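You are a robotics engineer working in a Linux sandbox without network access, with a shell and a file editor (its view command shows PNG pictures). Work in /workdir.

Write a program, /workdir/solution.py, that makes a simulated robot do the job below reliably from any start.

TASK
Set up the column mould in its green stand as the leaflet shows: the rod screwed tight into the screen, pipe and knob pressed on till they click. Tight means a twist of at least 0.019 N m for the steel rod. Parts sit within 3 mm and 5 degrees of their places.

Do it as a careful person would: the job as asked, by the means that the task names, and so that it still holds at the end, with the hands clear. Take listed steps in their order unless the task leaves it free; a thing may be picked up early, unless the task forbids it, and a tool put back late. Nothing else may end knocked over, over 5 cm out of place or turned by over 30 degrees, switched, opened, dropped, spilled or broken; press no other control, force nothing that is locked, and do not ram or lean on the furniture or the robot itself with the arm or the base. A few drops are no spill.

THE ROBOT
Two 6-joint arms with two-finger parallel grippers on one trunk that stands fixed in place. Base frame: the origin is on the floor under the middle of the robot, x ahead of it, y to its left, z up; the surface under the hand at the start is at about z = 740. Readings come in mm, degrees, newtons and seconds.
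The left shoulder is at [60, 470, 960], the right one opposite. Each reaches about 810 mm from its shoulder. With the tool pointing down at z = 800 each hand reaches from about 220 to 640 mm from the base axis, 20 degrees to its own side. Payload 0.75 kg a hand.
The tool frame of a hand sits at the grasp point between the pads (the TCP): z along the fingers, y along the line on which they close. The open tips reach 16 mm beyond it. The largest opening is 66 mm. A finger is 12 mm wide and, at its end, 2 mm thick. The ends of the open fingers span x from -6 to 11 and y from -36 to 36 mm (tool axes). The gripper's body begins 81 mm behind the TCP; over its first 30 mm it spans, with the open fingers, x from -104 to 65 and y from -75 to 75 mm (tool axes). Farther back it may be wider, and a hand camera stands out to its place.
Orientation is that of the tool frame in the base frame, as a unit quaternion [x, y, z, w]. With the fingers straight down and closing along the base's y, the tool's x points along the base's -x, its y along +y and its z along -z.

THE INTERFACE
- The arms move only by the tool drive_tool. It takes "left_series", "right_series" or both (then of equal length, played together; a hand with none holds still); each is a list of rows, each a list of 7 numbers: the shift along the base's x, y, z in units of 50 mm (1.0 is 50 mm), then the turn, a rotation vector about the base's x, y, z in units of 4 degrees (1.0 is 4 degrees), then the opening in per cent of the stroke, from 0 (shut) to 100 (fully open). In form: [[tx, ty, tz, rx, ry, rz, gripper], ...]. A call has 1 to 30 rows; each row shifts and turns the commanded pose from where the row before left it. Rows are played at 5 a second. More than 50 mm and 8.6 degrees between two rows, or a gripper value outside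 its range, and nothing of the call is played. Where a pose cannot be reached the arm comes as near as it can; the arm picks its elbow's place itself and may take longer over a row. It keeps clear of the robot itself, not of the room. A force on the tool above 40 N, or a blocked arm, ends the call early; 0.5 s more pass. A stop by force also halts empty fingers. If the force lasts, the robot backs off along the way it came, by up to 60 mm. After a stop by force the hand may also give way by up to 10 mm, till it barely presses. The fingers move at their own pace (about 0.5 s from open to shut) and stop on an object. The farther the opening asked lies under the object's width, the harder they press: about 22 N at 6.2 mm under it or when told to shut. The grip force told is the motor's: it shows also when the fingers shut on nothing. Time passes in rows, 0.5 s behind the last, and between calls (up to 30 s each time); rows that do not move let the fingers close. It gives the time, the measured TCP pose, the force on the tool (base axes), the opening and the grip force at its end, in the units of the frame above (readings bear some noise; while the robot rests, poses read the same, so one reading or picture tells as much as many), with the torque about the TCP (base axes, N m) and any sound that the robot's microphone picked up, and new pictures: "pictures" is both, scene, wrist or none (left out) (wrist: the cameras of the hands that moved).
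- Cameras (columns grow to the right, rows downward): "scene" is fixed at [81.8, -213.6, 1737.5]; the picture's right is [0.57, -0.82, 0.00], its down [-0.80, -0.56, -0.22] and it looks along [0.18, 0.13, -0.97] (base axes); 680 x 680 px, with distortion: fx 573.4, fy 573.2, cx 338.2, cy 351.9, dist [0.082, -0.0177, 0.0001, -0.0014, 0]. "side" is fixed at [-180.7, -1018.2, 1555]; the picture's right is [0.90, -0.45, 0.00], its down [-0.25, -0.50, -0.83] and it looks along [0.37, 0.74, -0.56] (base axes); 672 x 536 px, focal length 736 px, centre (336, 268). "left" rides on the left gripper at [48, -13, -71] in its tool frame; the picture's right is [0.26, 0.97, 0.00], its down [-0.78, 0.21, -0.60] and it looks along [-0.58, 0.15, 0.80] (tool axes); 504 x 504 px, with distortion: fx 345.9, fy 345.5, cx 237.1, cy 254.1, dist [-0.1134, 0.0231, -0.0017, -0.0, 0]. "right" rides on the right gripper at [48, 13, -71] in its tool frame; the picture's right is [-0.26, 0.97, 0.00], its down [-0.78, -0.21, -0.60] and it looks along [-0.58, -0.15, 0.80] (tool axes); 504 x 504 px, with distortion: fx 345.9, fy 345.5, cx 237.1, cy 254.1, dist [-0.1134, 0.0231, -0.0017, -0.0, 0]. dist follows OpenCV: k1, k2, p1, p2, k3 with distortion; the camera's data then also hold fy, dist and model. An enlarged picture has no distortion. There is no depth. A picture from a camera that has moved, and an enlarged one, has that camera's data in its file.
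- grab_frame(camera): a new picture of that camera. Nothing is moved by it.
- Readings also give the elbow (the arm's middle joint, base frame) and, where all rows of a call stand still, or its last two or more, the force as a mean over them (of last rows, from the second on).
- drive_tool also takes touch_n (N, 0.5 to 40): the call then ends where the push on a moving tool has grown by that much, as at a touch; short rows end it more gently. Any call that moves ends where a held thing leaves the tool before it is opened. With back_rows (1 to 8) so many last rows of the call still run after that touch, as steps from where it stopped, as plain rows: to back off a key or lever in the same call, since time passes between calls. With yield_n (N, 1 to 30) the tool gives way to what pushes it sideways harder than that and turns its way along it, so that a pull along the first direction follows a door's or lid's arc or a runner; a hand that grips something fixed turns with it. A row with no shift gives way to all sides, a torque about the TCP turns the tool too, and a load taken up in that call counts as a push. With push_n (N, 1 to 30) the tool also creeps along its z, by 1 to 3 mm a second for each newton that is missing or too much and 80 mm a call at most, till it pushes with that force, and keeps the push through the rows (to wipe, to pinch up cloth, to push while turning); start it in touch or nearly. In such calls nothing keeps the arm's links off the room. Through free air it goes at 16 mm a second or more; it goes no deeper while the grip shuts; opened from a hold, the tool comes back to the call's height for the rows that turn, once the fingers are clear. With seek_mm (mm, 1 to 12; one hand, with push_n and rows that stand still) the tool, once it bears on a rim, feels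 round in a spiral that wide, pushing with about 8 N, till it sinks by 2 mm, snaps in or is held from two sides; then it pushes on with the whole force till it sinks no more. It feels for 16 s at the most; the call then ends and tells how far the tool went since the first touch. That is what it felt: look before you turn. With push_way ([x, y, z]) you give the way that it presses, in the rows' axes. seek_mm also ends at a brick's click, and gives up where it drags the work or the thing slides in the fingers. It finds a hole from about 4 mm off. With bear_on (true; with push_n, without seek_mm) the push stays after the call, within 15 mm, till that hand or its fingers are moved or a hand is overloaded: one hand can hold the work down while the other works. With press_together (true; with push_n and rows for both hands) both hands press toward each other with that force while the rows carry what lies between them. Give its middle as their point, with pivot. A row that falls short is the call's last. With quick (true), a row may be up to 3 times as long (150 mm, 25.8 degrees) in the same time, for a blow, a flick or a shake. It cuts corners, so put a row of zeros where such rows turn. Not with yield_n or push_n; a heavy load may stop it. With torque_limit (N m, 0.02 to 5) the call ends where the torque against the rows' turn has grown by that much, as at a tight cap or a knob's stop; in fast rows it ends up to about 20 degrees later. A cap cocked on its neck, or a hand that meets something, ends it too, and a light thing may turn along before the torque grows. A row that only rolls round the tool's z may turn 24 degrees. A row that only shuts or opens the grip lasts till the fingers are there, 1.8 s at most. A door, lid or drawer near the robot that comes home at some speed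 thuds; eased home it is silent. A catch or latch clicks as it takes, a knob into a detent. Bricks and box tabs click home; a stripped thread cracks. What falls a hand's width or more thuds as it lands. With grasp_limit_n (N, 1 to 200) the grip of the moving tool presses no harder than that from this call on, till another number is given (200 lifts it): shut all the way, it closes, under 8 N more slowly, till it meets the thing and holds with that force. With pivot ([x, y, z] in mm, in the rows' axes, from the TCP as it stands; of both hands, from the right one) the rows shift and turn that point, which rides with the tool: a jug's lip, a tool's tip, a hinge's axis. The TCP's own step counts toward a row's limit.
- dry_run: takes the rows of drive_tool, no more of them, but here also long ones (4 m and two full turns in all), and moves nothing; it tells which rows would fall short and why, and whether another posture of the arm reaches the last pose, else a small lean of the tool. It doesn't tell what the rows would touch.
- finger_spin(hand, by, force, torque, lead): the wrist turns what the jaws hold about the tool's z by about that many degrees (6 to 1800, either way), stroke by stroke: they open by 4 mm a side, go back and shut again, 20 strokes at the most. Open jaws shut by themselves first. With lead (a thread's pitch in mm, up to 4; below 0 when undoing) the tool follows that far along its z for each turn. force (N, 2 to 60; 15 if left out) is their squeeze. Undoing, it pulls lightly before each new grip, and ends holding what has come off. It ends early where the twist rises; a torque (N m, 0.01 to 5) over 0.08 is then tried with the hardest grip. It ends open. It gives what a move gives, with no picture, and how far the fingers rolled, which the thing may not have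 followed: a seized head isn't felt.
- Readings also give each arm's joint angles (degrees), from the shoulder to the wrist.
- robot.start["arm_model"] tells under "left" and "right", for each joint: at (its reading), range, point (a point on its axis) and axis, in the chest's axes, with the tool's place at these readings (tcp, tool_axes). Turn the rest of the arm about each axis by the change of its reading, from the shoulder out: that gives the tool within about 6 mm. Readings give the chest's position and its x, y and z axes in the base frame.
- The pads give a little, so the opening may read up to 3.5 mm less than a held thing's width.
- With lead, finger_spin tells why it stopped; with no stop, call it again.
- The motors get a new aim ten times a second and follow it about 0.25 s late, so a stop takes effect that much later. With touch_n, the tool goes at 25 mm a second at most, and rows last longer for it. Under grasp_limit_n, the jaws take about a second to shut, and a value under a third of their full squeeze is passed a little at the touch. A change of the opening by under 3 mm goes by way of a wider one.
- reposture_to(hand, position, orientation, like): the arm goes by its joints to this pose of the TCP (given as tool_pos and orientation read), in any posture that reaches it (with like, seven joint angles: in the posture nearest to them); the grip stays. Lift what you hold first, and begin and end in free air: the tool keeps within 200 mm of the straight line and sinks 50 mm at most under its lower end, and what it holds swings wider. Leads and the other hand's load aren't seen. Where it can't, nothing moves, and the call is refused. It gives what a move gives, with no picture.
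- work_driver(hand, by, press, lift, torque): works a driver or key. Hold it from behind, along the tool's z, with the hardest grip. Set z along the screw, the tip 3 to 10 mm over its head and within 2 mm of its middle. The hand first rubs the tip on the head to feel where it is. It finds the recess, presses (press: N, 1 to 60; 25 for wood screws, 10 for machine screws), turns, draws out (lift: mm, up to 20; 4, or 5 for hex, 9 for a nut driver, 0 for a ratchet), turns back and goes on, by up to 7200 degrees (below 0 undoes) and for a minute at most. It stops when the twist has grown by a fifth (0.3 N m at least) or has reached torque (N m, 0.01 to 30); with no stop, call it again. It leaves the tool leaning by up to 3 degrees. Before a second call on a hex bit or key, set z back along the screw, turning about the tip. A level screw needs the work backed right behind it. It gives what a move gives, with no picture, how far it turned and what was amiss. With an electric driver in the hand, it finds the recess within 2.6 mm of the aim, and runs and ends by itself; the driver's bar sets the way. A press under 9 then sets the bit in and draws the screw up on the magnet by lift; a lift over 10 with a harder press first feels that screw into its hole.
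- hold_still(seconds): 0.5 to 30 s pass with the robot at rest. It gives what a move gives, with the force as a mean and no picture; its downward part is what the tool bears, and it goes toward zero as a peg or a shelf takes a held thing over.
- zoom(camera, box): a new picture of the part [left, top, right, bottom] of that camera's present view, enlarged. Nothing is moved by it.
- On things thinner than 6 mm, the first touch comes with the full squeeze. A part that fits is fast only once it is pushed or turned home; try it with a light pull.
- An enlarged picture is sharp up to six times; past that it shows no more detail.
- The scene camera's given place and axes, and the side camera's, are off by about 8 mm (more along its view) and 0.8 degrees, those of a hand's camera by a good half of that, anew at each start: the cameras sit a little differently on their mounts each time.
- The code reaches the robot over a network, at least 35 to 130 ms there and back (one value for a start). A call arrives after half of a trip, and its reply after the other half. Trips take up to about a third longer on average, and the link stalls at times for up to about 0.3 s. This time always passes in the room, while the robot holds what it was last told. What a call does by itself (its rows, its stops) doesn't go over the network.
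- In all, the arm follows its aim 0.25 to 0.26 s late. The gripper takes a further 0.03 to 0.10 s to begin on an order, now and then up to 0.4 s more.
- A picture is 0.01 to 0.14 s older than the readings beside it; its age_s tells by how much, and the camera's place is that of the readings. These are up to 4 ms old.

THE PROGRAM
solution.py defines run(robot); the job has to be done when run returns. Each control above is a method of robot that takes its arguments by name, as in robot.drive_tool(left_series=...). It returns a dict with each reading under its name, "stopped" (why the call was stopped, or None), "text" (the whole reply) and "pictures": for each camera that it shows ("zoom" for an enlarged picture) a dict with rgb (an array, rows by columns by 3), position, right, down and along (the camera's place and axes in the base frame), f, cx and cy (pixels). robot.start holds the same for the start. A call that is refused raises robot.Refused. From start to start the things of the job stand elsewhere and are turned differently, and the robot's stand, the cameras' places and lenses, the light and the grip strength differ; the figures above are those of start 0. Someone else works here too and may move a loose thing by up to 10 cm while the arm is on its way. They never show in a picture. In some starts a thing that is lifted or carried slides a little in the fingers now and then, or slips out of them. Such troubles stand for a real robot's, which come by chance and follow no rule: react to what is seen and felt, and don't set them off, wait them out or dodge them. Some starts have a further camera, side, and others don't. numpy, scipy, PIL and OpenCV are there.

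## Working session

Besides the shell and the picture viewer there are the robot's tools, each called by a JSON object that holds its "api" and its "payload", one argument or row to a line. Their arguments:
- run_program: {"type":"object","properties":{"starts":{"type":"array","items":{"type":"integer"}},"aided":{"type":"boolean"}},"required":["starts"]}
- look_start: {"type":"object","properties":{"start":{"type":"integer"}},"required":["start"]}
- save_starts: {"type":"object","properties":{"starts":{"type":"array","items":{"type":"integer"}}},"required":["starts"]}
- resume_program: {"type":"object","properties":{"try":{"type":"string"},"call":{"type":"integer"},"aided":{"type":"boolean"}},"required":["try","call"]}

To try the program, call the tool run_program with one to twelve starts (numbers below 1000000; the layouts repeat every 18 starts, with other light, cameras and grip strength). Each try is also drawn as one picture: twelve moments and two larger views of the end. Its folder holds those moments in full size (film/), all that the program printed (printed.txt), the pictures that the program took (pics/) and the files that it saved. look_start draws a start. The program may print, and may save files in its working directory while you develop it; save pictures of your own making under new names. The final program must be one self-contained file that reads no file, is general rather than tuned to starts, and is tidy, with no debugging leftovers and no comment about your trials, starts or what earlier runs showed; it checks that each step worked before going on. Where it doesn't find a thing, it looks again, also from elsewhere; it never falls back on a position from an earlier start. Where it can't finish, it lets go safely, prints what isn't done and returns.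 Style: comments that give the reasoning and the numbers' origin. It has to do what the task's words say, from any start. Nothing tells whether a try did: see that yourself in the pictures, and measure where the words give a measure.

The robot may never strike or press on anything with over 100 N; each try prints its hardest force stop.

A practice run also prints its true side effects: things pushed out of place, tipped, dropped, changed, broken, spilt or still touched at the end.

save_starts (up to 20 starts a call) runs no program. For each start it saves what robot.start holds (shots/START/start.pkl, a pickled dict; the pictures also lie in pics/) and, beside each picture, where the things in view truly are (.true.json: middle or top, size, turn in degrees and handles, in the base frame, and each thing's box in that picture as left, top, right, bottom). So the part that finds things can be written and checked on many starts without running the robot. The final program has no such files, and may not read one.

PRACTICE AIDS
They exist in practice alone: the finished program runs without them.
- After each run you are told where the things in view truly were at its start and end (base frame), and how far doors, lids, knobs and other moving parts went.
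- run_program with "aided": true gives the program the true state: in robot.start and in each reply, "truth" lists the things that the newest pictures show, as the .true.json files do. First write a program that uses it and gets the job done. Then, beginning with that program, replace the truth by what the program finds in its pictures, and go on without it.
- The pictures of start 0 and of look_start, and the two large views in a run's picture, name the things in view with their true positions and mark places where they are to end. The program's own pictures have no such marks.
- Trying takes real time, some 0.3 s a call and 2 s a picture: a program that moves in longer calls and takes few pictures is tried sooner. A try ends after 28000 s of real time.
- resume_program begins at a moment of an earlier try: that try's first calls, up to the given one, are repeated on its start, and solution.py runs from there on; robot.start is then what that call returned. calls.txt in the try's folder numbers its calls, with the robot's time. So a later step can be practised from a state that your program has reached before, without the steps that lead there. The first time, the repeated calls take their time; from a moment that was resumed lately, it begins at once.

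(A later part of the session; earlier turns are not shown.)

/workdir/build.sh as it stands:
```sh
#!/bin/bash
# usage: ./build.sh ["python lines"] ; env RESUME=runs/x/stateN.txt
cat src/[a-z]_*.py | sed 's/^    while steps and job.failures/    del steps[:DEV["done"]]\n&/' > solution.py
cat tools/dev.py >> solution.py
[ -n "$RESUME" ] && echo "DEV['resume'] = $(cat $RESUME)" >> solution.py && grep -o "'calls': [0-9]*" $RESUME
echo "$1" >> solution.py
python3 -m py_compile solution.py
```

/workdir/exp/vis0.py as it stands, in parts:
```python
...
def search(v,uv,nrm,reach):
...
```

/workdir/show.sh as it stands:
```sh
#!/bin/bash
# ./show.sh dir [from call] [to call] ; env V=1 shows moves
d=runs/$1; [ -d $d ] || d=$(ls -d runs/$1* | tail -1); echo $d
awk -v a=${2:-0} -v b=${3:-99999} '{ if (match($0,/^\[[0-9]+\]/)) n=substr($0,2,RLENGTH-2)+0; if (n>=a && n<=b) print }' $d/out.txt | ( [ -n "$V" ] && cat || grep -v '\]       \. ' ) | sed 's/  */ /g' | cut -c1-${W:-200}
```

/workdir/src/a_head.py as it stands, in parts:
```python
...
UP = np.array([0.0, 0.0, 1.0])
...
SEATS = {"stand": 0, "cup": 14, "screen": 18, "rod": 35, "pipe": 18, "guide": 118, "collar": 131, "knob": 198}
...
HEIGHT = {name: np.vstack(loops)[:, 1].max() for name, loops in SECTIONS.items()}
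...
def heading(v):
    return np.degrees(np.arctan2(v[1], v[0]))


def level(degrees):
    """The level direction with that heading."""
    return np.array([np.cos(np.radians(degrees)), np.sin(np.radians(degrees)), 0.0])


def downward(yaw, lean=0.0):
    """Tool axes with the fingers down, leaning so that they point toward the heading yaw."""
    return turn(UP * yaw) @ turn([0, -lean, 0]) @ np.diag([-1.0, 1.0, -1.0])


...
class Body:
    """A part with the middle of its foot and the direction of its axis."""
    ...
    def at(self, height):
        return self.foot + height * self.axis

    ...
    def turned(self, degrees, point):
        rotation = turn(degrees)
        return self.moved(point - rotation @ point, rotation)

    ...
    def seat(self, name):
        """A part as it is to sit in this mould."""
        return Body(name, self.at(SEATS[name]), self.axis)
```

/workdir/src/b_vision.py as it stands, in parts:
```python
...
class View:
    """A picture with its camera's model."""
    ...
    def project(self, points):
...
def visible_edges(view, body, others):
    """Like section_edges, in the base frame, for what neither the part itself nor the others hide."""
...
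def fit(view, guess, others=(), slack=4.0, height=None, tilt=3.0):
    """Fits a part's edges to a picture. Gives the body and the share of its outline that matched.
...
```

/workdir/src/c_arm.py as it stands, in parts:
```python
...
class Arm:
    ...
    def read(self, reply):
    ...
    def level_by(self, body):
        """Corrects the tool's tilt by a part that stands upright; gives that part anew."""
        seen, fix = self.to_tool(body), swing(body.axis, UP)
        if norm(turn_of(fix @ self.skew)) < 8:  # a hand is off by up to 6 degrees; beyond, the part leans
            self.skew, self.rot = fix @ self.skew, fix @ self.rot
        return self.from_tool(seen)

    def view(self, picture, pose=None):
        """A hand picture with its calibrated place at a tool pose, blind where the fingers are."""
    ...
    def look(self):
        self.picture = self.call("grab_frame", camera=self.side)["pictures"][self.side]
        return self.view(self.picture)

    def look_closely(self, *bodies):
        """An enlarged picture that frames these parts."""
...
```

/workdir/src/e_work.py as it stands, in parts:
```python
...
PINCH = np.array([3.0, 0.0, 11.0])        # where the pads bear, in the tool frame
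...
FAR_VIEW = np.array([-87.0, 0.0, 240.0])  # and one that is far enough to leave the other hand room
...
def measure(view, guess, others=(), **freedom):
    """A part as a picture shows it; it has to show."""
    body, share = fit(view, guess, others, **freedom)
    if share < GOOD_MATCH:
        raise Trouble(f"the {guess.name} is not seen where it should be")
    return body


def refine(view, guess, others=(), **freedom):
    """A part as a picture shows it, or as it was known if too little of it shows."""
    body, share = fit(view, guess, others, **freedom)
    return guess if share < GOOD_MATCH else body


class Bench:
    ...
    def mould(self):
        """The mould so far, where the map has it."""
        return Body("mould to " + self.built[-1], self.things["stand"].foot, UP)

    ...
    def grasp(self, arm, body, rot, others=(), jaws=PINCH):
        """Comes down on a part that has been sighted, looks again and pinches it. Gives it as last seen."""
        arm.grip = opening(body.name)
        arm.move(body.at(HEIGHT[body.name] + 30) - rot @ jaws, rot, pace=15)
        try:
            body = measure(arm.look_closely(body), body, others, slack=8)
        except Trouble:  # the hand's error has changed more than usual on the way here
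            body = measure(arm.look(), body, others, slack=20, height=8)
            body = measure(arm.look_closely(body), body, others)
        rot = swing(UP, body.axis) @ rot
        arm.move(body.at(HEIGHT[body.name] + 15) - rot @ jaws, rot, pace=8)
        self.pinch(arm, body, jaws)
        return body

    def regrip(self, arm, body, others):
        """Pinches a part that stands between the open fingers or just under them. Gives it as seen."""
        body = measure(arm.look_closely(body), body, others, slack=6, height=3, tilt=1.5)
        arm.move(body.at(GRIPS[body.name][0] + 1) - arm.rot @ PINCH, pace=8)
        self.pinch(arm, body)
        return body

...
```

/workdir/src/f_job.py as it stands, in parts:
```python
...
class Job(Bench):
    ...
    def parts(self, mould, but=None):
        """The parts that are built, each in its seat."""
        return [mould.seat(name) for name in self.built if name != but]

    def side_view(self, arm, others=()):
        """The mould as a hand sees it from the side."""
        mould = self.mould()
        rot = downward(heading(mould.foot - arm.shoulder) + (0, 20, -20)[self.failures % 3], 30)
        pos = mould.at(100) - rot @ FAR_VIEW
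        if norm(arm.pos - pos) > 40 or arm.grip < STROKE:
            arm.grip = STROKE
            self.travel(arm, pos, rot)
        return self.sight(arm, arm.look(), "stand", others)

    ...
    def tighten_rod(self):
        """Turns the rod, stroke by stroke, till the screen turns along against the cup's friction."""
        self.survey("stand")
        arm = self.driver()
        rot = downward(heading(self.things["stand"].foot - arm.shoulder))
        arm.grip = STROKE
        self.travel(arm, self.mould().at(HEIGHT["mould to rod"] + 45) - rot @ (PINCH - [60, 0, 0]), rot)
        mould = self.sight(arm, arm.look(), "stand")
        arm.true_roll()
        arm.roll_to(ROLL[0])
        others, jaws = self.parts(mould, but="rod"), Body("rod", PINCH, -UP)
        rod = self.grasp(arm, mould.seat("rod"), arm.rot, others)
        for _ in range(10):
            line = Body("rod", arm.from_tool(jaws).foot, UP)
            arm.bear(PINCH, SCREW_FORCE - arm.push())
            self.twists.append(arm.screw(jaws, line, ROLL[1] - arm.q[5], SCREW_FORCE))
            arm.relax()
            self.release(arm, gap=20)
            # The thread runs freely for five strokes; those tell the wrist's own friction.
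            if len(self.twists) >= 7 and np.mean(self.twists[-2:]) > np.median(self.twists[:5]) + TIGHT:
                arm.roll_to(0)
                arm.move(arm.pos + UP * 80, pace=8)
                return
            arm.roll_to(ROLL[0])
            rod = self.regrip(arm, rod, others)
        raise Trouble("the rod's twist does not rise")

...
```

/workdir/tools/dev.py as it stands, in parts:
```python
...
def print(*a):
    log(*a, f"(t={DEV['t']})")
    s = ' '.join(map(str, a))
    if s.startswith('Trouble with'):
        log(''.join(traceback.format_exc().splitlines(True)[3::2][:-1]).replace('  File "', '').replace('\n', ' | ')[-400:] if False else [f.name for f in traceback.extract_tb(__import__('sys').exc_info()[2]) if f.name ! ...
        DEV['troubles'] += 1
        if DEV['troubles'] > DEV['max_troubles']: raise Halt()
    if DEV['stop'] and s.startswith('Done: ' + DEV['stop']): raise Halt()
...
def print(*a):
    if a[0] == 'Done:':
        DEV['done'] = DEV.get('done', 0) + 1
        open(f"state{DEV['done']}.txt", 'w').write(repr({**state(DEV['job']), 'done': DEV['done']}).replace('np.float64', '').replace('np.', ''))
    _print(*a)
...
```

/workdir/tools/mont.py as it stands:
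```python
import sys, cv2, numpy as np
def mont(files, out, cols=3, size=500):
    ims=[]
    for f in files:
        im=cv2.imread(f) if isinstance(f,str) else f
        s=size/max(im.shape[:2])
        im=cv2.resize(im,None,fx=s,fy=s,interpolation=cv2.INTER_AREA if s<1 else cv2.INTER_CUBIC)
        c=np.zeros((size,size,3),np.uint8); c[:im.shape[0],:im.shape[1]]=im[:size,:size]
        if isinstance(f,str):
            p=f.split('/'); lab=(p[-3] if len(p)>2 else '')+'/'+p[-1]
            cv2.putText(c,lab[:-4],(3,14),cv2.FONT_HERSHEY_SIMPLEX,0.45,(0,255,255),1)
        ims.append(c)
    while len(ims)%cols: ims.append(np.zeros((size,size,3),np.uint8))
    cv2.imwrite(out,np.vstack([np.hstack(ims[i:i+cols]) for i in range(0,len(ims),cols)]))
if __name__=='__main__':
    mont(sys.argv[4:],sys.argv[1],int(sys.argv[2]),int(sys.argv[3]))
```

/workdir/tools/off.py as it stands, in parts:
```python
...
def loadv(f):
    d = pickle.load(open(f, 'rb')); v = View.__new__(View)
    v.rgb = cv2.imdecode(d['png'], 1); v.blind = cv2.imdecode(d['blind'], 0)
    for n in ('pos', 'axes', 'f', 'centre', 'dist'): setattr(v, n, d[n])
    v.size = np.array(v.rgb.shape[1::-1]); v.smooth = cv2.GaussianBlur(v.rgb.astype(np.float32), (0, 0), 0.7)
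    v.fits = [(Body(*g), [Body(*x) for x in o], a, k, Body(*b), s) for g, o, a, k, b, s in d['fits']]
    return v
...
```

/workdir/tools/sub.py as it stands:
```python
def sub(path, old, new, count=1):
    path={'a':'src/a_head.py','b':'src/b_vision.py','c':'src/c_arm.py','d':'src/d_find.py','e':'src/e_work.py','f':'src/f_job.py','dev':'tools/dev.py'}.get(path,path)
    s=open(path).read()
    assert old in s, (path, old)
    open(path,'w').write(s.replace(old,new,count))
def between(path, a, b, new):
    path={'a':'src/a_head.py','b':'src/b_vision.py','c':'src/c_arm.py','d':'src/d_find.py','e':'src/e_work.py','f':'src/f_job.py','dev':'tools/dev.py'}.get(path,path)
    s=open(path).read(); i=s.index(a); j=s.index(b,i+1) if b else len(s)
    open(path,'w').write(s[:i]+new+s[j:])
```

View /workdir/tmp/a.png

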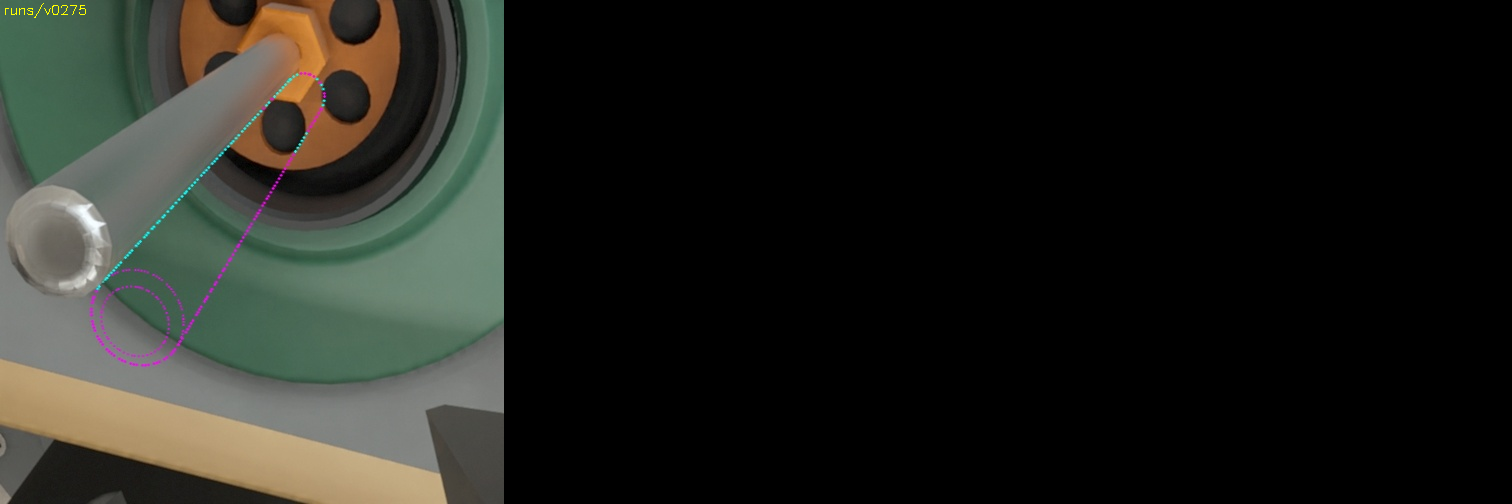

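```bash
cd /workdir && cat exp/w76.py | head -30; cat > exp/r85.py <<'EOF'
import glob,pickle,sys,time
exec(''.join(open(f).read() for f in sorted(glob.glob('src/[a-z]_*.py'))))
np.set_printoptions(precision=1,suppress=True)
def load(f):
    d=pickle.load(open(f,'rb')); v=View.__new__(View)
    v.rgb=cv2.imdecode(d['png'],1); v.blind=cv2.imdecode(d['blind'],0)
    for n in ('pos','axes','f','centre','dist'): setattr(v,n,d[n])
    v.size=np.array(v.rgb.shape[1::-1]); v.smooth=cv2.GaussianBlur(v.rgb.astype(np.float32),(0,0),0.7)
    return v,[(Body(*g),[Body(*x) for x in o],a,k,Body(*b),s) for g,o,a,k,b,s in d['fits']]
def show(t,b,s,g): print(t,b.name,b.foot,'tilt',np.degrees(b.axis[:2]),f'q {s:.2f} top moved',b.at(HEIGHT[b.name])-g.at(HEIGHT[b.name]))
if __name__=='__main__':
  for n in (252,276,300):
    v,F=load(f'runs/054_start85/v{n:04d}.pkl'); g,o=F[0][:2]
    m0=Body('mould to rod',o[0].foot,o[0].axis)
    m,s=fit(v,m0,slack=20,height=15); show(n,m,s,m0)
    oo=[m.seat(x) for x in ('stand','cup','screen')]
    b,s=fit(v,m.seat('rod'),oo,slack=8); show(n,b,s,g)
    z,_=load(f'runs/054_start85/v{n-1:04d}.pkl')
    b,s=fit(z,m.seat('rod'),oo,slack=8); show('zoom',b,s,g)
    b,s=fit(z,g,o,slack=20,height=20); show('zoom wide',b,s,g)
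    b,s=fit(v,g,o,slack=20,height=20); show('wide wide',b,s,g)
EOF
python3 exp/r85.py
```

```text
exec(open('tools/off.py').read())
import json
def pv(f):
    d=json.load(open(f+'.json')); d=d.get('camera',d); d['rgb']=cv2.imread(f+'.png')[...,::-1]; return View(d)
ims=[]
for n,z in (('479',975),('491',950)):
    v=pv(f'runs/050_start76/pics/{n}_zoom')
    m,q=fit(v,Body('mould to rod',np.array([372.,-80,740]),UP),slack=20,height=15); print(m,q)
    for off in ([0,0],[10,-10],[10,10],[-10,-10],[-10,10],[0,-20]):
        g=Body('pipe',m.at(z-740)+[*off,0],m.axis)
        b,q=fit(v,g,[m],slack=28); print(off,m.offset(b.foot),angle(b.axis,m.axis),q)
        if off in([0,0],[10,10]): cv2.imwrite(f'tmp/o{len(ims)}.png',overlay(v,[b,m],k=2)); ims.append(f'tmp/o{len(ims)}.png')
import os; os.system('python3 tools/mont.py tmp/a.png 2 800 '+' '.join(ims))
252 mould to rod [282.9 -73.5 735.9] tilt [ 0.7 -1.1] q 0.90 top moved [ 0.5 -9.3  4.7]
252 rod [283.9 -78.4 771.5] tilt [ 0.8 -0.6] q 0.30 top moved [  1.4 -12.    5.4]
zoom rod [284.6 -76.6 771.8] tilt [ 0.7 -1.2] q 0.12 top moved [  1.7 -12.2   5.6]
zoom wide rod [297.5 -45.9 776.1] tilt [-0.2 -1.8] q 0.41 top moved [12.  16.8  9.9]
wide wide rod [311.1 -84.  755.6] tilt [-1.4  3.6] q 0.57 top moved [ 21.9  -4.9 -10.8]
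276 mould to rod [283.7 -71.  736.5] tilt [ 1.1 -1.4] q 0.82 top moved [ 2.2 -7.9  5.2]
276 rod [291.6 -64.8 770.9] tilt [ 0.6 -1.9] q 0.32 top moved [ 8.  -2.4  4.6]
zoom rod [287.2 -61.6 769.8] tilt [ 2.1 -3.4] q 0.15 top moved [ 8.1 -3.6  3.3]
zoom wide rod [303.3 -89.8 749.6] tilt [0.2 3.9] q 0.39 top moved [ 18.2  -9.6 -17. ]
wide wide rod [311.8 -81.3 760.8] tilt [-1.5  1.8] q 0.61 top moved [21.6 -7.5 -5.5]
300 mould to rod [283.9 -72.4 736.1] tilt [ 0.8 -1.1] q 0.86 top moved [ 1.3 -7.   4.9]
300 rod [285.  -77.7 771.6] tilt [ 1.3 -1.4] q 0.32 top moved [  3.6 -12.6   5.4]
zoom rod [287.8 -62.8 770.8] tilt [ 0.3 -2.2] q 0.17 top moved [ 3.4 -0.3  4.5]
zoom wide rod [304.3 -90.  749.2] tilt [0.2 3.8] q 0.37 top moved [ 19.4  -9.2 -17.3]
wide wide rod [312.4 -82.6 767.3] tilt [-1.8  2.3] q 0.58 top moved [21.2 -6.3  0.9]
```

```bash
cd /workdir && cat tools/off.py; cat > exp/r85b.py <<'EOF'
exec(open('exp/r85.py').read().split("if __name__")[0])
ims=[]
v,F=load('runs/054_start85/v0252.pkl'); g,o=F[0][:2]
m,s=fit(v,Body('mould to rod',o[0].foot,o[0].axis),slack=20,height=15)
z,_=load('runs/054_start85/v0251.pkl')
for i,w in enumerate((v,z)):
    im=w.rgb[...,::-1].copy()
    for b,c in ((m,(0,255,0)),(m.seat('rod'),(0,0,255)),(g,(255,0,255))):
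        p,_,_=visible_edges(w,b,[m.seat('screen')] if b.name=='rod' else [])
        for a in w.project(p): cv2.circle(im,tuple(np.rint(a).astype(int)),1,c,-1)
    cv2.imwrite(f'tmp/o{i}.png',im)
print(v.pos, g.at(175))
import os; os.system('python3 tools/mont.py tmp/a.png 2 700 tmp/o0.png tmp/o1.png')
EOF
python3 exp/r85b.py
```

```text
import glob
exec(''.join(open(f).read() for f in sorted(glob.glob('/workdir/src/[a-z]_*.py'))))
import pickle
np.set_printoptions(precision=2, suppress=True, linewidth=200)
def loadv(f):
    d = pickle.load(open(f, 'rb')); v = View.__new__(View)
    v.rgb = cv2.imdecode(d['png'], 1); v.blind = cv2.imdecode(d['blind'], 0)
    for n in ('pos', 'axes', 'f', 'centre', 'dist'): setattr(v, n, d[n])
    v.size = np.array(v.rgb.shape[1::-1]); v.smooth = cv2.GaussianBlur(v.rgb.astype(np.float32), (0, 0), 0.7)
    v.fits = [(Body(*g), [Body(*x) for x in o], a, k, Body(*b), s) for g, o, a, k, b, s in d['fits']]
    return v
def overlay(v, bodies, k=2, box=None, gamma=0.7, dots=True):
    im = cv2.resize((255 * (v.rgb[..., ::-1] / 255) ** gamma).astype(np.uint8), None, fx=k, fy=k, interpolation=cv2.INTER_CUBIC)
    for b in bodies:
        p, t, o = visible_edges(v, b, [x for x in bodies if x is not b])
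        if not len(p): continue
        px, nr = v.normals(p, t); off, st = v.edges_along(px, nr, 2)
        for a, g, ol in zip(px, (st / (1 + (off / .8) ** 2)).max(1) > 0.15, o):
            cv2.circle(im, tuple(np.rint(((a + .5) * k - .5) * 16).astype(int)), 20 if ol else 12, (255, 255, 0) if g else (255, 0, 255), -1, cv2.LINE_AA, 4)
    if box is not None: im = im[max(0,int(box[1] * k)):int(box[3] * k), max(0,int(box[0] * k)):int(box[2] * k)]
    return im
def around(v, b, m=1.3):
    px = np.clip(v.project(visible_edges(v, b, [])[0]), 0, v.size); c = (px.min(0) + px.max(0)) / 2; h = (px.max(0) - px.min(0)).max() / 2 * m
    return (*(c - h), *(c + h))
import sys; sys.path.insert(0, '/workdir/tools')
from mont import mont
[ 325.4  -58.1 1050.9] [285.  -68.1 941.1]
```

View /workdir/tmp/a.png

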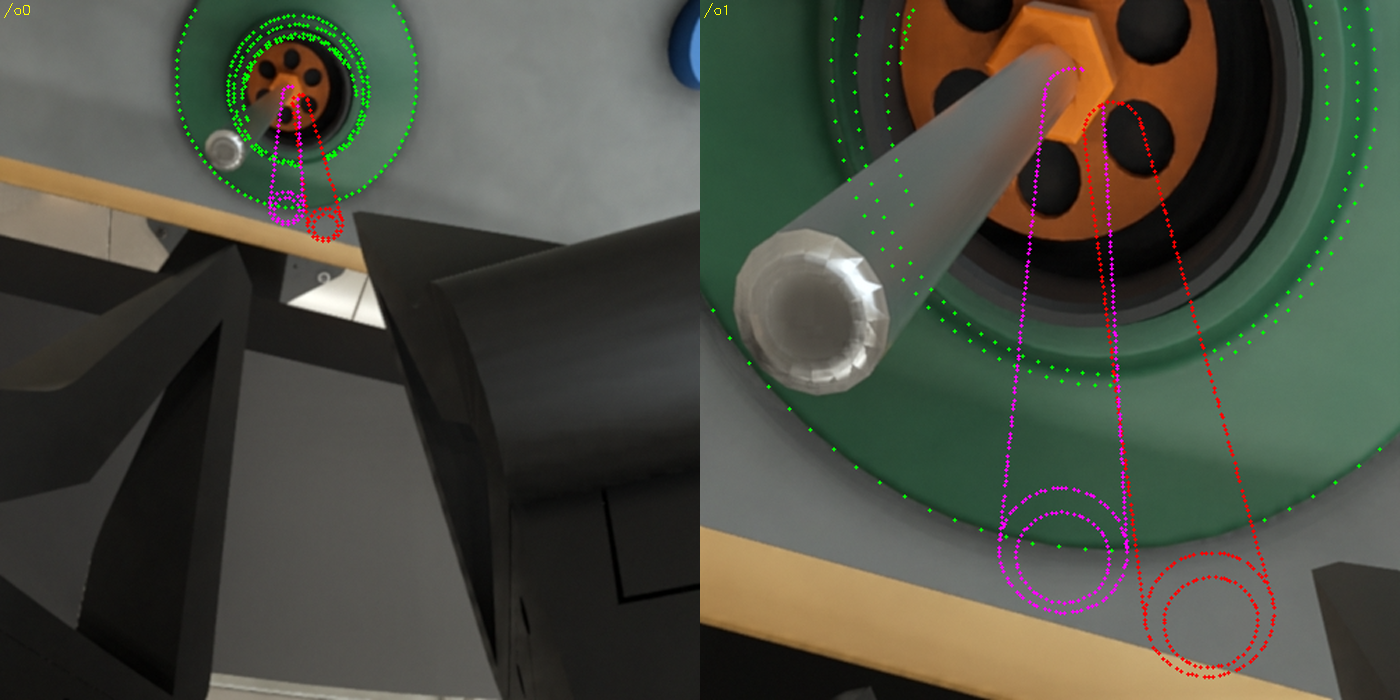

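```bash
cd /workdir && grep -h "skew right" runs/053_start85/out.txt | head -8; cat > exp/rodtilt.py <<'EOF'
import re,sys,glob,numpy as np
for d in sorted(sum((glob.glob(f'runs/{a}_*') for a in sys.argv[1:]),[])):
    L=open(d+'/out.txt').read().split('\n')
    i=[k for k,l in enumerate(L) if 'Done: the rod in' in l]
    if not i: continue
    f=[l for l in L[i[0]:] if ' fit ' in l][:3]
    sk=[re.search(r'\[[^\]]*\]$',l)[0] for l in L[:i[0]] if 'skew right' in l][-2:]+[re.search(r'\[[^\]]*\]$',l)[0] for l in L[i[0]:] if 'skew right' in l][:1]
    print(d[5:].ljust(12),re.sub(' +',' ',' '.join(sk)).ljust(52),' | '.join(re.sub(' +',' ',re.search(r'tilt.*q \S+',l)[0]) for l in f[1:]), re.sub(' +',' ',re.search(r'moved [^|]*',f[2])[0]), re.match(r'\[\d+\]',f[0])[0])
EOF
python3 exp/rodtilt.py 048 049 053
```

```text
[16]   skew right [-1.5 -2.2  0. ]
[28]   skew right [-1.7 -2.1  0. ]
[55]   skew right [-0.5 -1.6 -0. ]
[72]   skew right [ 0.5 -1.6 -0. ]
[157]   skew right [-1.7 -1.9  0. ]
[183]   skew right [-4.1 -1.9  0. ]
[238]   skew right [-5.9 -1.   0.1]
[261]   skew right [-5.8 -1.   0.1]
048_start39  [1.4 0.4 0. ] [0.8 0.8 0. ] [ 0.6 1.8 -0. ]          tilt [-1.1 -0.3] q 0.83 | tilt [ 0.3 -0. ] q 0.92 moved [-3.5 0.9 3.7]  [264]
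048_start48  [ 0.7 -1. -0. ] [ 0.4 -0.5 -0. ] [ 0.1 1.1 -0. ]     tilt [-1.5 -0.3] q 0.97 | tilt [-0.2 -0. ] q 0.98 moved [-6.7 -1.5 2.8]  [233]
048_start51  [ 1.4 -1. 0. ] [ 0.9 -0.6 0. ] [-0.3 0.4 -0. ]       tilt [-0.8 -0.7] q 0.90 | tilt [-1. -1.1] q 0.97 moved [-0.2 -0.3 -1.6]  [248]
048_start52  [1.1 0.1 0. ] [-1.5 0.6 -0. ] [-1.2 1.2 0. ]         tilt [-0.6 0.3] q 0.98 | tilt [0.7 1.7] q 0.91 moved [-2.5 -0.7 6. ]  [229]
048_start53  [1.3 0.4 0. ] [ 0.3 0.8 -0. ] [0.5 0.4 0. ]          tilt [0.4 0.2] q 0.91 | tilt [0.2 0. ] q 0.98 moved [0.6 1.6 3.8]  [264]
048_start54  [2.3 0.1 0. ] [-1. 1.2 -0. ] [-0.4 2. 0. ]           tilt [-0.8 0.6] q 0.94 | tilt [0.8 1.3] q 0.85 moved [-1.5 -2.2 6.3]  [301]
048_start55  [2.3 2.3 0. ] [ 0.7 2.5 -0. ] [-0.9 3.3 -0. ]        tilt [-0.8 -1.6] q 0.98 | tilt [0.2 1.5] q 0.91 moved [-3.1 1.5 5.7]  [297]
048_start56  [-2.7 -1.3 0. ] [-3.5 -2. 0. ] [-3.5 -0.6 0.1]       tilt [-1.4 0. ] q 0.98 | tilt [1.1 1.4] q 0.91 moved [-2.9 0.4 5.3]  [311]
048_start57  [1.3 0.4 0. ] [-0.4 0.6 0. ] [-0.7 2.3 0. ]          tilt [-1.5 -0.2] q 0.89 | tilt [-1.7 -0.3] q 0.96 moved [-0.3 -0.1 -1.7]  [277]
048_start58  [-2.8 -2.3 0. ] [-2.6 -2.2 0. ] [-2.2 -2.6 0. ]      tilt [0.3 0.4] q 0.91 | tilt [0.1 0.2] q 0.97 moved [-3.9 0.8 2.6]  [278]
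048_start59  [-0.1 -1.8 0. ] [ 0.1 -1.7 0. ] [-1.1 -0.1 0. ]      tilt [-1.6 -1.2] q 0.98 | tilt [1.2 1.6] q 0.99 moved [-1.8 3.1 4.9]  [260]
048_start60  [ 0.1 -3.1 0. ] [ 0.7 -2.9 0. ] [ 1.2 -2.6 0. ]      tilt [-0.3 0.5] q 0.96 | tilt [0.1 0.2] q 0.97 moved [-2.7 -0.6 3.5]  [261]
049_start61  [-2.1 -4.2 0. ] [-2.4 -4.9 0. ] [-2.7 -3. 0.1]       tilt [-1.8 -0.3] q 0.98 | tilt [0.7 1.8] q 0.95 moved [-5.6 4.2 5.7]  [299]
049_start62  [2. 0.1 0. ] [1.2 0.5 0. ] [-0.2 1.6 -0. ]           tilt [-1.1 -1.4] q 0.98 | tilt [1.1 1.8] q 0.91 moved [-0.1 1.1 2.8]  [187]
049_start63  [ 0.8 -1.6 -0. ] [ 1. -1.1 -0. ] [ 0.1 0.9 -0. ]     tilt [-2.1 -0.9] q 0.98 | tilt [0.7 1.2] q 0.97 moved [-3.5 -0.7 5.7]  [251]
049_start64  [ 0.7 -0.6 0. ] [-0. -0.4 0. ] [-1.1 1. 0. ]         tilt [-1.4 -1.1] q 0.99 | tilt [1.2 1.4] q 0.97 moved [-1.2 0.5 6.2]  [259]
049_start65  [-1.4 -0.4 -0. ] [-1.9 -1. -0. ] [-3.2 0.1 0. ]      tilt [-1.1 -1.2] q 0.99 | tilt [0.5 1. ] q 0.97 moved [-2. 3.9 5.2]  [265]
049_start66  [ 0.5 -0.7 -0. ] [-0.1 -0.8 -0. ] [-1.2 1.7 -0. ]    tilt [-2. -0.7] q 0.90 | tilt [-2.5 -1.1] q 0.94 moved [ 0. -0.1 -1.9]  [231]
049_start67  [-2.4 -1.9 0. ] [-3.8 -2.1 0. ] [-3.4 -3. -0. ]      tilt [0.9 0.4] q 0.89 | tilt [1.1 1.6] q 0.92 moved [2.9 5. 5.5]  [245]
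049_start68  [0.1 0.4 0. ] [-2.4 0.1 -0. ] [-2. 1.3 0. ]          tilt [-1.2 0.4] q 0.95 | tilt [1.2 1.5] q 0.92 moved [-1.7 -0.7 6.5]  [214]
049_start69  [ 0.9 -1.1 -0. ] [ 0.8 -0.8 -0. ] [ 1. -0.5 -0. ]    tilt [-0.3 0.2] q 0.96 | tilt [0.1 0.3] q 0.96 moved [-2.2 -2.1 3.1]  [227]
049_start70  [ 1. -0. 0.] [ 0.3 0.2 -0. ] [-0.9 1.3 -0. ]         tilt [-1.1 -1.2] q 1.00 | tilt [1. 1.4] q 0.96 moved [-2.1 2.4 6. ]  [251]
049_start71  [ 0.8 0.6 -0. ] [-0. 0.9 -0. ] [-1. 1.8 -0. ]        tilt [-0.9 -1. ] q 1.00 | tilt [1.9 1.6] q 0.93 moved [-0.3 -1.2 6.2]  [261]
049_start72  [ 2. -0.3 0. ] [0.9 0.5 0. ] [-0.6 2.3 -0. ]         tilt [-1.7 -1.4] q 0.95 | tilt [1.2 1.6] q 0.92 moved [-3.3 -1.3 5.8]  [293]
053_start76  [-2.7 -2.4 0. ] [-3.5 -2. 0.1] [-3.5 -1.1 0.1]       tilt [-0.9 -0. ] q 0.98 | tilt [1.9 1.4] q 0.89 moved [0.9 2. 1.4]  [266]
053_start85  [-1.7 -1.9 0. ] [-4.1 -1.9 0. ] [-5.9 -1. 0.1]       tilt [-0.9 -1.8] q 0.93 | tilt [1. 2.6] q 0.19 moved [ 2. 3.9 -0.5]  [237]
053_start86  [-0.1 0.3 0. ] [-0.7 0. 0. ] [-0.6 0.6 0. ]          tilt [-0.5 0.1] q 0.93 | tilt [ 0.2 -0. ] q 0.97 moved [-2.4 0.1 3.5]  [233]
053_start87  [ 1.1 -0.8 0. ] [ 0.9 -0.6 0. ] [-0.4 0.2 0. ]       tilt [-0.9 -1.3] q 0.95 | tilt [0.9 1.7] q 0.92 moved [-0.6 0.8 5.7]  [235]
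053_start88  [1.6 0. 0. ] [ 0.2 0.1 -0. ] [-1.5 1.1 -0. ]         tilt [-1.1 -1.6] q 0.95 | tilt [0.8 1.9] q 0.92 moved [-3.3 0.1 5.5]  [231]
053_start89  [1.2 0.5 0. ] [-0.7 0.5 0. ] [-1. 0.7 0. ]           tilt [-0.3 -0.1] q 0.87 | tilt [-0.1 -0.3] q 0.87 moved [ 0.3 -0.3 -1.5]  [320]
053_start90  [2. 0. 0.] [0.8 0.6 0. ] [-0.8 2.3 -0. ]             tilt [-1.6 -1.6] q 0.98 | tilt [1.3 1.9] q 0.89 moved [-2.5 1.4 7. ]  [279]
053_start91  [2. 2.3 0. ] [-0.7 2.1 -0. ] [-1. 3.5 -0. ]          tilt [-1.4 -0.3] q 0.94 | tilt [0.5 1.6] q 0.92 moved [-2.1 -1.4 6.8]  [267]
053_start92  [-3. -1.4 0. ] [-2.9 -2.4 -0. ] [-3.8 -0.8 0.1]      tilt [-1.6 -0.9] q 0.95 | tilt [1.2 1.7] q 0.91 moved [-5.1 1.3 5.5]  [312]
053_start93  [1.5 0.3 0. ] [0.1 0.5 0. ] [0.6 1.6 0. ]            tilt [-1.1 0.4] q 0.91 | tilt [-0. -0.2] q 0.97 moved [-2.5 -2.1 4.3]  [259]
053_start94  [-2.8 -2.2 0. ] [-2.8 -2.4 0. ] [-3.6 -1.2 0.1]      tilt [-1.1 -0.8] q 0.98 | tilt [1.6 1.6] q 0.92 moved [-2.7 3.5 4.7]  [291]
053_start95  [ 0.1 -1.8 0. ] [ 0. -1.6 0. ] [-1.1 -0.3 0. ]       tilt [-1.3 -1.1] q 0.99 | tilt [1.1 1.8] q 0.96 moved [-1. 0.4 5.8]  [266]
```

```bash
cd /workdir && python3 - <<'EOF'
exec(open('tools/sub.py').read())
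sub('e','''def refine(view, guess, others=(), **freedom):''','''def seek(view, guess, others=()):
    """Roughly where a part is that may be 20 mm off at either end."""
    guesses = [guess, *(guess.turned(5 * level(a), guess.foot) for a in range(0, 360, 60))]
    return max((fit(view, g, others, slack=16, height=10) for g in guesses), key=lambda found: found[1])[0]


def refine(view, guess, others=(), **freedom):''')
sub('e','''        except Trouble:  # the hand's error has changed more than usual on the way here
            body = measure(arm.look(), body, others, slack=20, height=8)
            body = measure(arm.look_closely(body), body, others)
''','''        except Trouble:  # the hand may be farther off than usual
            body = seek(arm.look(), body, others)
            body = measure(arm.look_closely(body), body, others)
''')
sub('f','''        others, jaws = self.parts(mould, but="rod"), Body("rod", PINCH, -UP)
        rod = self.grasp(arm, mould.seat("rod"), arm.rot, others)
''','''        # From straight above, the rod tells the hand's tilt far better than the flat stand does.
        rod = arm.level_by(self.grasp(arm, mould.seat("rod"), arm.rot, self.parts(mould, but="rod")))
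        screen, jaws = Body("screen", rod.at(SEATS["screen"] - SEATS["rod"]), UP), Body("rod", PINCH, -UP)
''')
sub('f','''            rod = self.regrip(arm, rod, others)
''','''            rod = self.regrip(arm, rod, [screen])
''')
EOF
cat > exp/r85c.py <<'EOF'
exec(open('tools/off.py').read())
import time
for n in (252,276,300,324,348):
    v=loadv(f'runs/054_start85/v{n:04d}.pkl'); g,o=v.fits[0][:2]
    t=time.time(); b=seek(v,g,o); t=time.time()-t
    print(n,b.foot,np.degrees(b.axis[:2]),fit(v,b,o)[1],f'{t:.1f}s')
    b,s=fit(loadv(f'runs/054_start85/v{n-1:04d}.pkl'),b,o); print('   zoom',b.foot,np.degrees(b.axis[:2]),s)
EOF
python3 exp/r85c.py
```

```text
252 [287.05 -65.16 775.76] [3.12 4.33] 0.9230769230769231 3.8s
   zoom [287.78 -64.12 777.35] [3.11 4.21] 1.0
276 [288.11 -63.29 777.38] [3.   4.07] 0.8983050847457628 4.1s
   zoom [288.31 -62.3  778.61] [3.1  3.87] 0.937799043062201
300 [291.67 -67.82 775.02] [1.66 5.71] 0.8620689655172413 4.2s
   zoom [288.69 -63.41 778.5 ] [3.06 4.22] 0.9421052631578948
324 [288.54 -62.4  777.03] [3.1  3.99] 0.9239130434782609 5.8sTraceback (most recent call last):
  File "/workdir/exp/r85c.py", line 7, in <module>
    b,s=fit(loadv(f'runs/054_start85/v{n-1:04d}.pkl'),b,o); print('   zoom',b.foot,np.degrees(b.axis[:2]),s)
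            ~~~~~^^^^^^^^^^^^^^^^^^^^^^^^^^^^^^^^^^^^
  File "<string>", line 6, in loadv
FileNotFoundError: [Errno 2] No such file or directory: 'runs/054_start85/v0323.pkl'
```

```bash
cd /workdir && python3 - <<'EOF'
exec(open('tools/sub.py').read())
sub('f','''    def side_view(self, arm, others=()):
        """The mould as a hand sees it from the side."""
        mould = self.mould()
        rot = downward(heading(mould.foot - arm.shoulder) + (0, 20, -20)[self.failures % 3], 30)
        pos = mould.at(100) - rot @ FAR_VIEW
''','''    def facing(self, arm, lean=0):
        """Tool axes that face the mould; after a failure they are turned aside, for a fresh view."""
        return downward(heading(self.mould().foot - arm.shoulder) + (0, 20, -20)[self.failures % 3], lean)

    def side_view(self, arm, others=()):
        """The mould as a hand sees it from the side."""
        rot = self.facing(arm, lean=30)
        pos = self.mould().at(100) - rot @ FAR_VIEW
''')
sub('f','''        rot = downward(heading(self.things["stand"].foot - arm.shoulder))
''','''        rot = self.facing(arm)
''')
EOF
RESUME=runs/053_start85/state5.txt ./build.sh "DEV['max_troubles']=8"
```

```text
'calls': 227
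```

{"api": "resume_program", "payload": {
  "try": "053_start85",
  "call": 227,
  "aided": true
}}

```text
start 85: the program ran to its end; ended at 598 s after 177 calls; force stops 0; side effects: none; picture: runs/055_start85/film.png
truly, at the start (base frame, mm): iron stand middle [425.0, -70.0, 752.0], turned -81.0 degrees; end cup middle [326.0, 74.0, 753.0], turned -83.0 degrees; flower screen middle [561.0, 85.0, 751.0], turned 18.0 degrees; rod guide middle [405.0, -279.0, 750.0], turned 175.0 degrees; pouring collar middle [279.0, 187.0, 760.0], turned -23.0 degrees; steel rod middle [518.0, -253.0, 843.0], turned -73.0 degrees; mould pipe middle [408.0, 95.0, 795.0], turned 177.0 degrees; pull knob middle [458.0, -387.0, 751.0], turned 83.0 degrees; rod holder middle [518.0, -253.0, 764.0], turned -73.0 degrees
truly, at the end (base frame, mm): iron stand middle [301.0, -51.0, 752.0], turned -82.0 degrees; end cup middle [301.0, -51.0, 767.0], turned -114.0 degrees; flower screen middle [314.0, -44.0, 786.0], turned -72.0 degrees; rod guide middle [405.0, -279.0, 750.0], turned 175.0 degrees; pouring collar middle [279.0, 187.0, 760.0], turned -23.0 degrees; steel rod middle [395.0, 7.0, 764.0], turned 82.0 degrees; mould pipe middle [408.0, 95.0, 795.0], turned 177.0 degrees; pull knob middle [458.0, -387.0, 751.0], turned 83.0 degrees; rod holder middle [515.0, -254.0, 764.0], turned -73.0 degrees
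done 5 troubles 6 calls 404 t 597.9 cpu 63
```

```bash
cd /workdir && V=1 W=170 ./show.sh 055_start85 250 290 | grep -v "survey\|move left" | head -60
```

```text
runs/055_start85
[250] . move right [281.6 -72.3 976.4] err [-0.2 -3.7 -5.5] 1.0 F [ -7. -15.3 -3.4]
[251] fit rod [288.2 -72.8 766. ] tilt [0.5 5.1] q 0.42 n 196 moved [ 3.9 -5.2 0.2] | rod [302.0, -46.0] z779.0 t0 y-145.0
[252] fit rod [302.6 -54.3 773.9] tilt [-2. 1.1] q 0.57 n 61 moved [18.3 13.2 8.1] | rod [302.0, -46.0] z779.0 t0 y-145.0
[252] fit rod [293.4 -50.9 767. ] tilt [ 1.3 -6.7] q 0.42 n 59 moved [ 9. 16.7 1.1] | rod [302.0, -46.0] z779.0 t0 y-145.0
[252] fit rod [288.4 -60.9 757.8] tilt [ 6.3 -1.6] q 0.72 n 32 moved [ 4. 6.7 -8. ] | rod [302.0, -46.0] z779.0 t0 y-145.0
[252] fit rod [287.2 -63.5 776.4] tilt [3.2 4.1] q 0.98 n 51 moved [ 2.8 4.1 10.6] | rod [302.0, -46.0] z779.0 t0 y-145.0
[252] fit rod [291.1 -66.4 775. ] tilt [1.8 5.1] q 0.87 n 55 moved [6.8 1.2 9.2] | rod [302.0, -46.0] z779.0 t0 y-145.0
[252] fit rod [298.2 -70.9 760.7] tilt [-2.2 6.8] q 0.68 n 61 moved [13.8 -3.3 -5.2] | rod [302.0, -46.0] z779.0 t0 y-145.0
[252] fit rod [293.5 -51.1 763.9] tilt [-3.3 -2.3] q 0.43 n 66 moved [ 9.1 16.5 -2. ] | rod [302.0, -46.0] z779.0 t0 y-145.0
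[253] fit rod [286.8 -65.1 776.8] tilt [3.3 4.2] q 0.98 n 224 moved [-0.4 -1.6 0.4] | rod [302.0, -46.0] z779.0 t0 y-145.0
[254] . move right [294.1 -48.9 973.8] err [-1.8 2.5 -3.4] 0.1 F [-11.5 -18.2 -5.6]
[255] . n rod miss [0.4 1.8] h 186.6 push -3.6 F [-0.2 -1.2 0.6] w 24.4 | rod [302.0, -46.0] z779.0 t0 y-145.0
[256] . n rod miss [0.7 0.1] h 184.1 push -3.0 F [ 5. 10.6 6.5] w 24.4 | rod [302.0, -46.0] z779.0 t0 y-145.0
[257] . n rod miss [ 0.9 -0.3] h 179.0 push -4.0 F [ 5.7 10.4 5.5] w 24.4 | rod [302.0, -46.0] z779.0 t0 y-145.0
[258] . n rod miss [1.4 0.1] h 175.7 push -3.7 F [6.4 9.6 5.6] w 24.4 | rod [302.0, -46.0] z779.0 t0 y-145.0
[259] . n rod miss [ 1.1 -0.4] h 171.1 push -4.5 F [ 6.8 10.6 5.1] w 24.4 | rod [302.0, -46.0] z779.0 t0 y-145.0
[260] . n rod miss [-0. -0.8] h 164.1 push -5.8 F [ 7.8 11.9 4.4] w 24.4 | rod [302.0, -46.0] z779.0 t0 y-145.0
[261] . n rod miss [0.4 0.2] h 161.0 push -3.4 F [6. 8.4 5.1] w 24.4 | rod [302.0, -46.0] z779.0 t0 y-145.0
[262] . n rod miss [-0.6 -0.3] h 154.4 push -2.8 F [5.4 8.7 5.5] w 24.4 | rod [302.0, -46.0] z779.0 t0 y-145.0
[263] . n rod miss [-0.6 0.2] h 150.5 push -3.4 F [4.8 8.7 4.8] w 24.4 | rod [302.0, -46.0] z779.0 t0 y-145.0
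[264] . n rod miss [-0.4 0.1] h 144.4 push -2.3 F [4.1 6.7 5. ] w 24.4 | rod [302.0, -46.0] z779.0 t0 y-145.0
[265] . n rod miss [-0.4 0.4] h 140.3 push -1.0 F [4.1 4.3 5.5] w 24.4 | rod [302.0, -46.0] z779.0 t0 y-145.0
[266] . n rod miss [-0.3 0.3] h 136.5 push -0.3 F [2.5 4.8 6. ] w 24.4 | rod [302.0, -46.0] z779.0 t0 y-145.0
[267] . n rod miss [-0.3 -0.4] h 132.1 push -1.2 F [3.2 5.2 5.4] w 24.4 | rod [302.0, -46.0] z779.0 t0 y-145.0
[268] . n rod miss [-0.5 -0.4] h 128.2 push 0.5 F [1.7 4.3 6.5] w 24.4 | rod [302.0, -46.0] z779.0 t0 y-145.0
[269] . n rod miss [-0. 0.3] h 123.7 push 0.0 F [3.4 3.8 6.1] w 24.4 | rod [302.0, -46.0] z779.0 t0 y-145.0
[270] . n rod miss [-0.2 -0.2] h 120.6 push -0.1 F [2.6 3.9 5.9] w 24.4 | rod [302.0, -46.0] z779.0 t0 y-145.0
[271] . n rod miss [-0.1 0.1] h 119.5 push -0.3 F [1.9 2.4 5.2] w 24.4 | rod [302.0, -46.0] z779.0 t0 y-145.0
[271] feed rod to 120: 119.5 n 17 miss [-0.1 0.1] push -0.3 | rod [302.0, -46.0] z779.0 t0 y-145.0
[272] grip right 0 -> 0.1
[272] Trouble with the rod screwed tight: the fingers missed the rod (t=343.1)
[272] ['run', 'tighten_rod', 'grasp', 'pinch']
[273] . move right [291.1 -57.2 904.8] err [-0.1 -0.2 -0.3] 0.0 F [1.2 3.8 5.5]
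[274] grip right 9 -> 10.1
[275] . move right [ 291.9 -55.8 1001.3] err [ 1. 1.3 -5.7] 0.9 F [-1.7 -3.2 -9.3]
[276] . move right [ 299. -138.3 1007.5] err [ 1.5 0.3 -1.5] 0.3 F [10.9 14.7 4.7]
[277] . move right [ 309.2 -306.1 1029. ] err [ 0.6 -1.8 4.5] 1.1 F [11.2 6.8 3. ]
[278] . move right [ 320.4 -470.5 1034.9] err [ 0.6 -0.5 -5.1] 0.9 F [-10.8 1.9 -7.6]
[279] . move right [ 319.2 -470.8 1039.6] err [-0.6 -0.8 -0.4] 0.4 F [ 1. -1.1 -8.5]
[281] . move right [ 316.8 -418.8 1037.2] err [0.9 0.6 2.4] 0.4 F [11.2 0.7 6. ]
[282] . move right [ 304.3 -269.2 1016.1] err [-1.8 -3.9 -4.3] 1.2 F [-8.9 -8.4 -4.3]
[283] . move right [ 291.1 -106.8 998.5] err [-5.3 4.3 -7.5] 0.4 F [ -9.5 -13.7 -5.5]
[284] . move right [ 296.2 -109.8 1004.3] err [-0.2 1.3 -1.7] 0.4 F [-1.1 -0.2 -9.3]
[285] fit mould to rod [284.4 -69.3 738. ] tilt [1.5 1.8] q 0.96 n 114 moved [-22.6 -14.2 -2. ] | stand [301.0, -51.0] z740.0 t0 y-82.0
[286] fit mould to rod [284.3 -69.3 737.3] tilt [1.7 1.8] q 0.98 n 127 moved [-0.2 -0. -0.8] | stand [301.0, -51.0] z740.0 t0 y-82.0
[286] skew right [-3.8 -2.7 0. ]
```

```bash
cd /workdir && W=170 ./show.sh 055_start85 290 345 | grep -v "survey\|move left" | head -40
```

```text
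runs/055_start85
[297] fit rod [296.4 -50.4 772.6] tilt [ 0.1 -1.5] q 0.14 n 204 moved [ 4. 10.6 -0.8] | rod [395.0, 7.0] z739.0 t103 y82.0
[298] fit rod [310.3 -75.5 772.7] tilt [1.3 2.4] q 0.42 n 33 moved [ 17.9 -14.6 -0.7] | rod [395.0, 7.0] z739.0 t103 y82.0
[298] fit rod [306.9 -39.1 776.5] tilt [-0.1 -6.4] q 0.40 n 47 moved [14.5 21.9 3.1] | rod [395.0, 7.0] z739.0 t103 y82.0
[298] fit rod [304.8 -39.7 771.8] tilt [ 3.7 -4.7] q 0.68 n 25 moved [12.4 21.3 -1.6] | rod [395.0, 7.0] z739.0 t103 y82.0
[298] fit rod [302.9 -69.2 775.6] tilt [4.5 4.9] q 0.66 n 35 moved [10.5 -8.2 2.2] | rod [395.0, 7.0] z739.0 t103 y82.0
[298] fit rod [308.2 -70.1 770.4] tilt [1.6 4.7] q 0.61 n 38 moved [15.9 -9.1 -3. ] | rod [395.0, 7.0] z739.0 t103 y82.0
[298] fit rod [307. -82.4 776.4] tilt [-4.8 2.8] q 0.36 n 57 moved [ 14.6 -21.4 3. ] | rod [395.0, 7.0] z739.0 t103 y82.0
[298] fit rod [313.5 -82.9 774.5] tilt [-5.9 0.3] q 0.30 n 54 moved [ 21.2 -21.9 1.1] | rod [395.0, 7.0] z739.0 t103 y82.0
[299] fit rod [305.7 -40.7 769.2] tilt [ 3.1 -4.1] q 0.50 n 121 moved [ 0.8 -1. -2.7] | rod [395.0, 7.0] z739.0 t103 y82.0
[299] Trouble with the rod screwed tight: the rod is not seen where it should be (t=387.5)
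[299] ['run', 'tighten_rod', 'grasp', 'measure']
[310] fit mould to rod [294.9 -60.5 732.1] tilt [-1.9 -1. ] q 0.88 n 114 moved [-12.9 -5.4 -7.9] | stand [301.0, -51.0] z740.0 t0 y-82.0
[310] fit mould to rod [294.9 -60.5 732.1] tilt [-1.9 -0.9] q 0.89 n 114 moved [ 3.7 -0. -7.9] | stand [301.0, -51.0] z740.0 t0 y-82.0
[311] fit mould to rod [294. -60.7 732. ] tilt [-2.2 -0.7] q 0.93 n 121 moved [-0.9 -0.2 -0.2] | stand [301.0, -51.0] z740.0 t0 y-82.0
[311] skew right [-4.6 -0.4 0.1]
[322] fit rod [289. -62.7 763.7] tilt [0.1 1.1] q 0.10 n 194 moved [ 5.9 1.6 -1.9] | rod [395.0, 7.0] z739.0 t103 y82.0
[323] fit rod [302.1 -76.6 766.2] tilt [-0.8 0.1] q 0.36 n 60 moved [ 18.9 -12.3 0.5] | rod [395.0, 7.0] z739.0 t103 y82.0
[323] fit rod [302.2 -75.7 764.7] tilt [-0.4 -3.4] q 0.26 n 66 moved [ 19. -11.4 -1. ] | rod [395.0, 7.0] z739.0 t103 y82.0
[323] fit rod [292.1 -68.4 765.2] tilt [ 7.3 -0.5] q 0.44 n 36 moved [ 8.9 -4.1 -0.5] | rod [395.0, 7.0] z739.0 t103 y82.0
[323] fit rod [296.9 -84.9 765. ] tilt [4.4 6.2] q 0.61 n 30 moved [ 13.7 -20.6 -0.7] | rod [395.0, 7.0] z739.0 t103 y82.0
[323] fit rod [301.8 -77.8 766.8] tilt [1.2 7.8] q 0.50 n 48 moved [ 18.6 -13.5 1.2] | rod [395.0, 7.0] z739.0 t103 y82.0
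[323] fit rod [298.4 -84.4 766.6] tilt [-4.4 4.2] q 0.36 n 68 moved [ 15.2 -20.1 1. ] | rod [395.0, 7.0] z739.0 t103 y82.0
[323] fit rod [293.4 -43.6 767. ] tilt [-4.7 -4.2] q 0.25 n 79 moved [10.2 20.7 1.4] | rod [395.0, 7.0] z739.0 t103 y82.0
[324] fit rod [297.2 -87.3 767.2] tilt [4.6 6.6] q 0.36 n 126 moved [ 0.4 -2.4 2.3] | rod [395.0, 7.0] z739.0 t103 y82.0
[324] Trouble with the rod screwed tight: the rod is not seen where it should be (t=433.4)
[324] ['run', 'tighten_rod', 'grasp', 'measure']
[335] fit mould to rod [282.5 -63.4 730.6] tilt [ 0. -0.7] q 0.91 n 113 moved [-24.5 -8.3 -9.4] | stand [301.0, -51.0] z740.0 t0 y-82.0
[336] fit mould to rod [282.1 -63.8 731.1] tilt [ 0.1 -0.8] q 0.93 n 124 moved [-0.4 -0.3 0.5] | stand [301.0, -51.0] z740.0 t0 y-82.0
[336] skew right [-5.3 -0.5 0.1]
```

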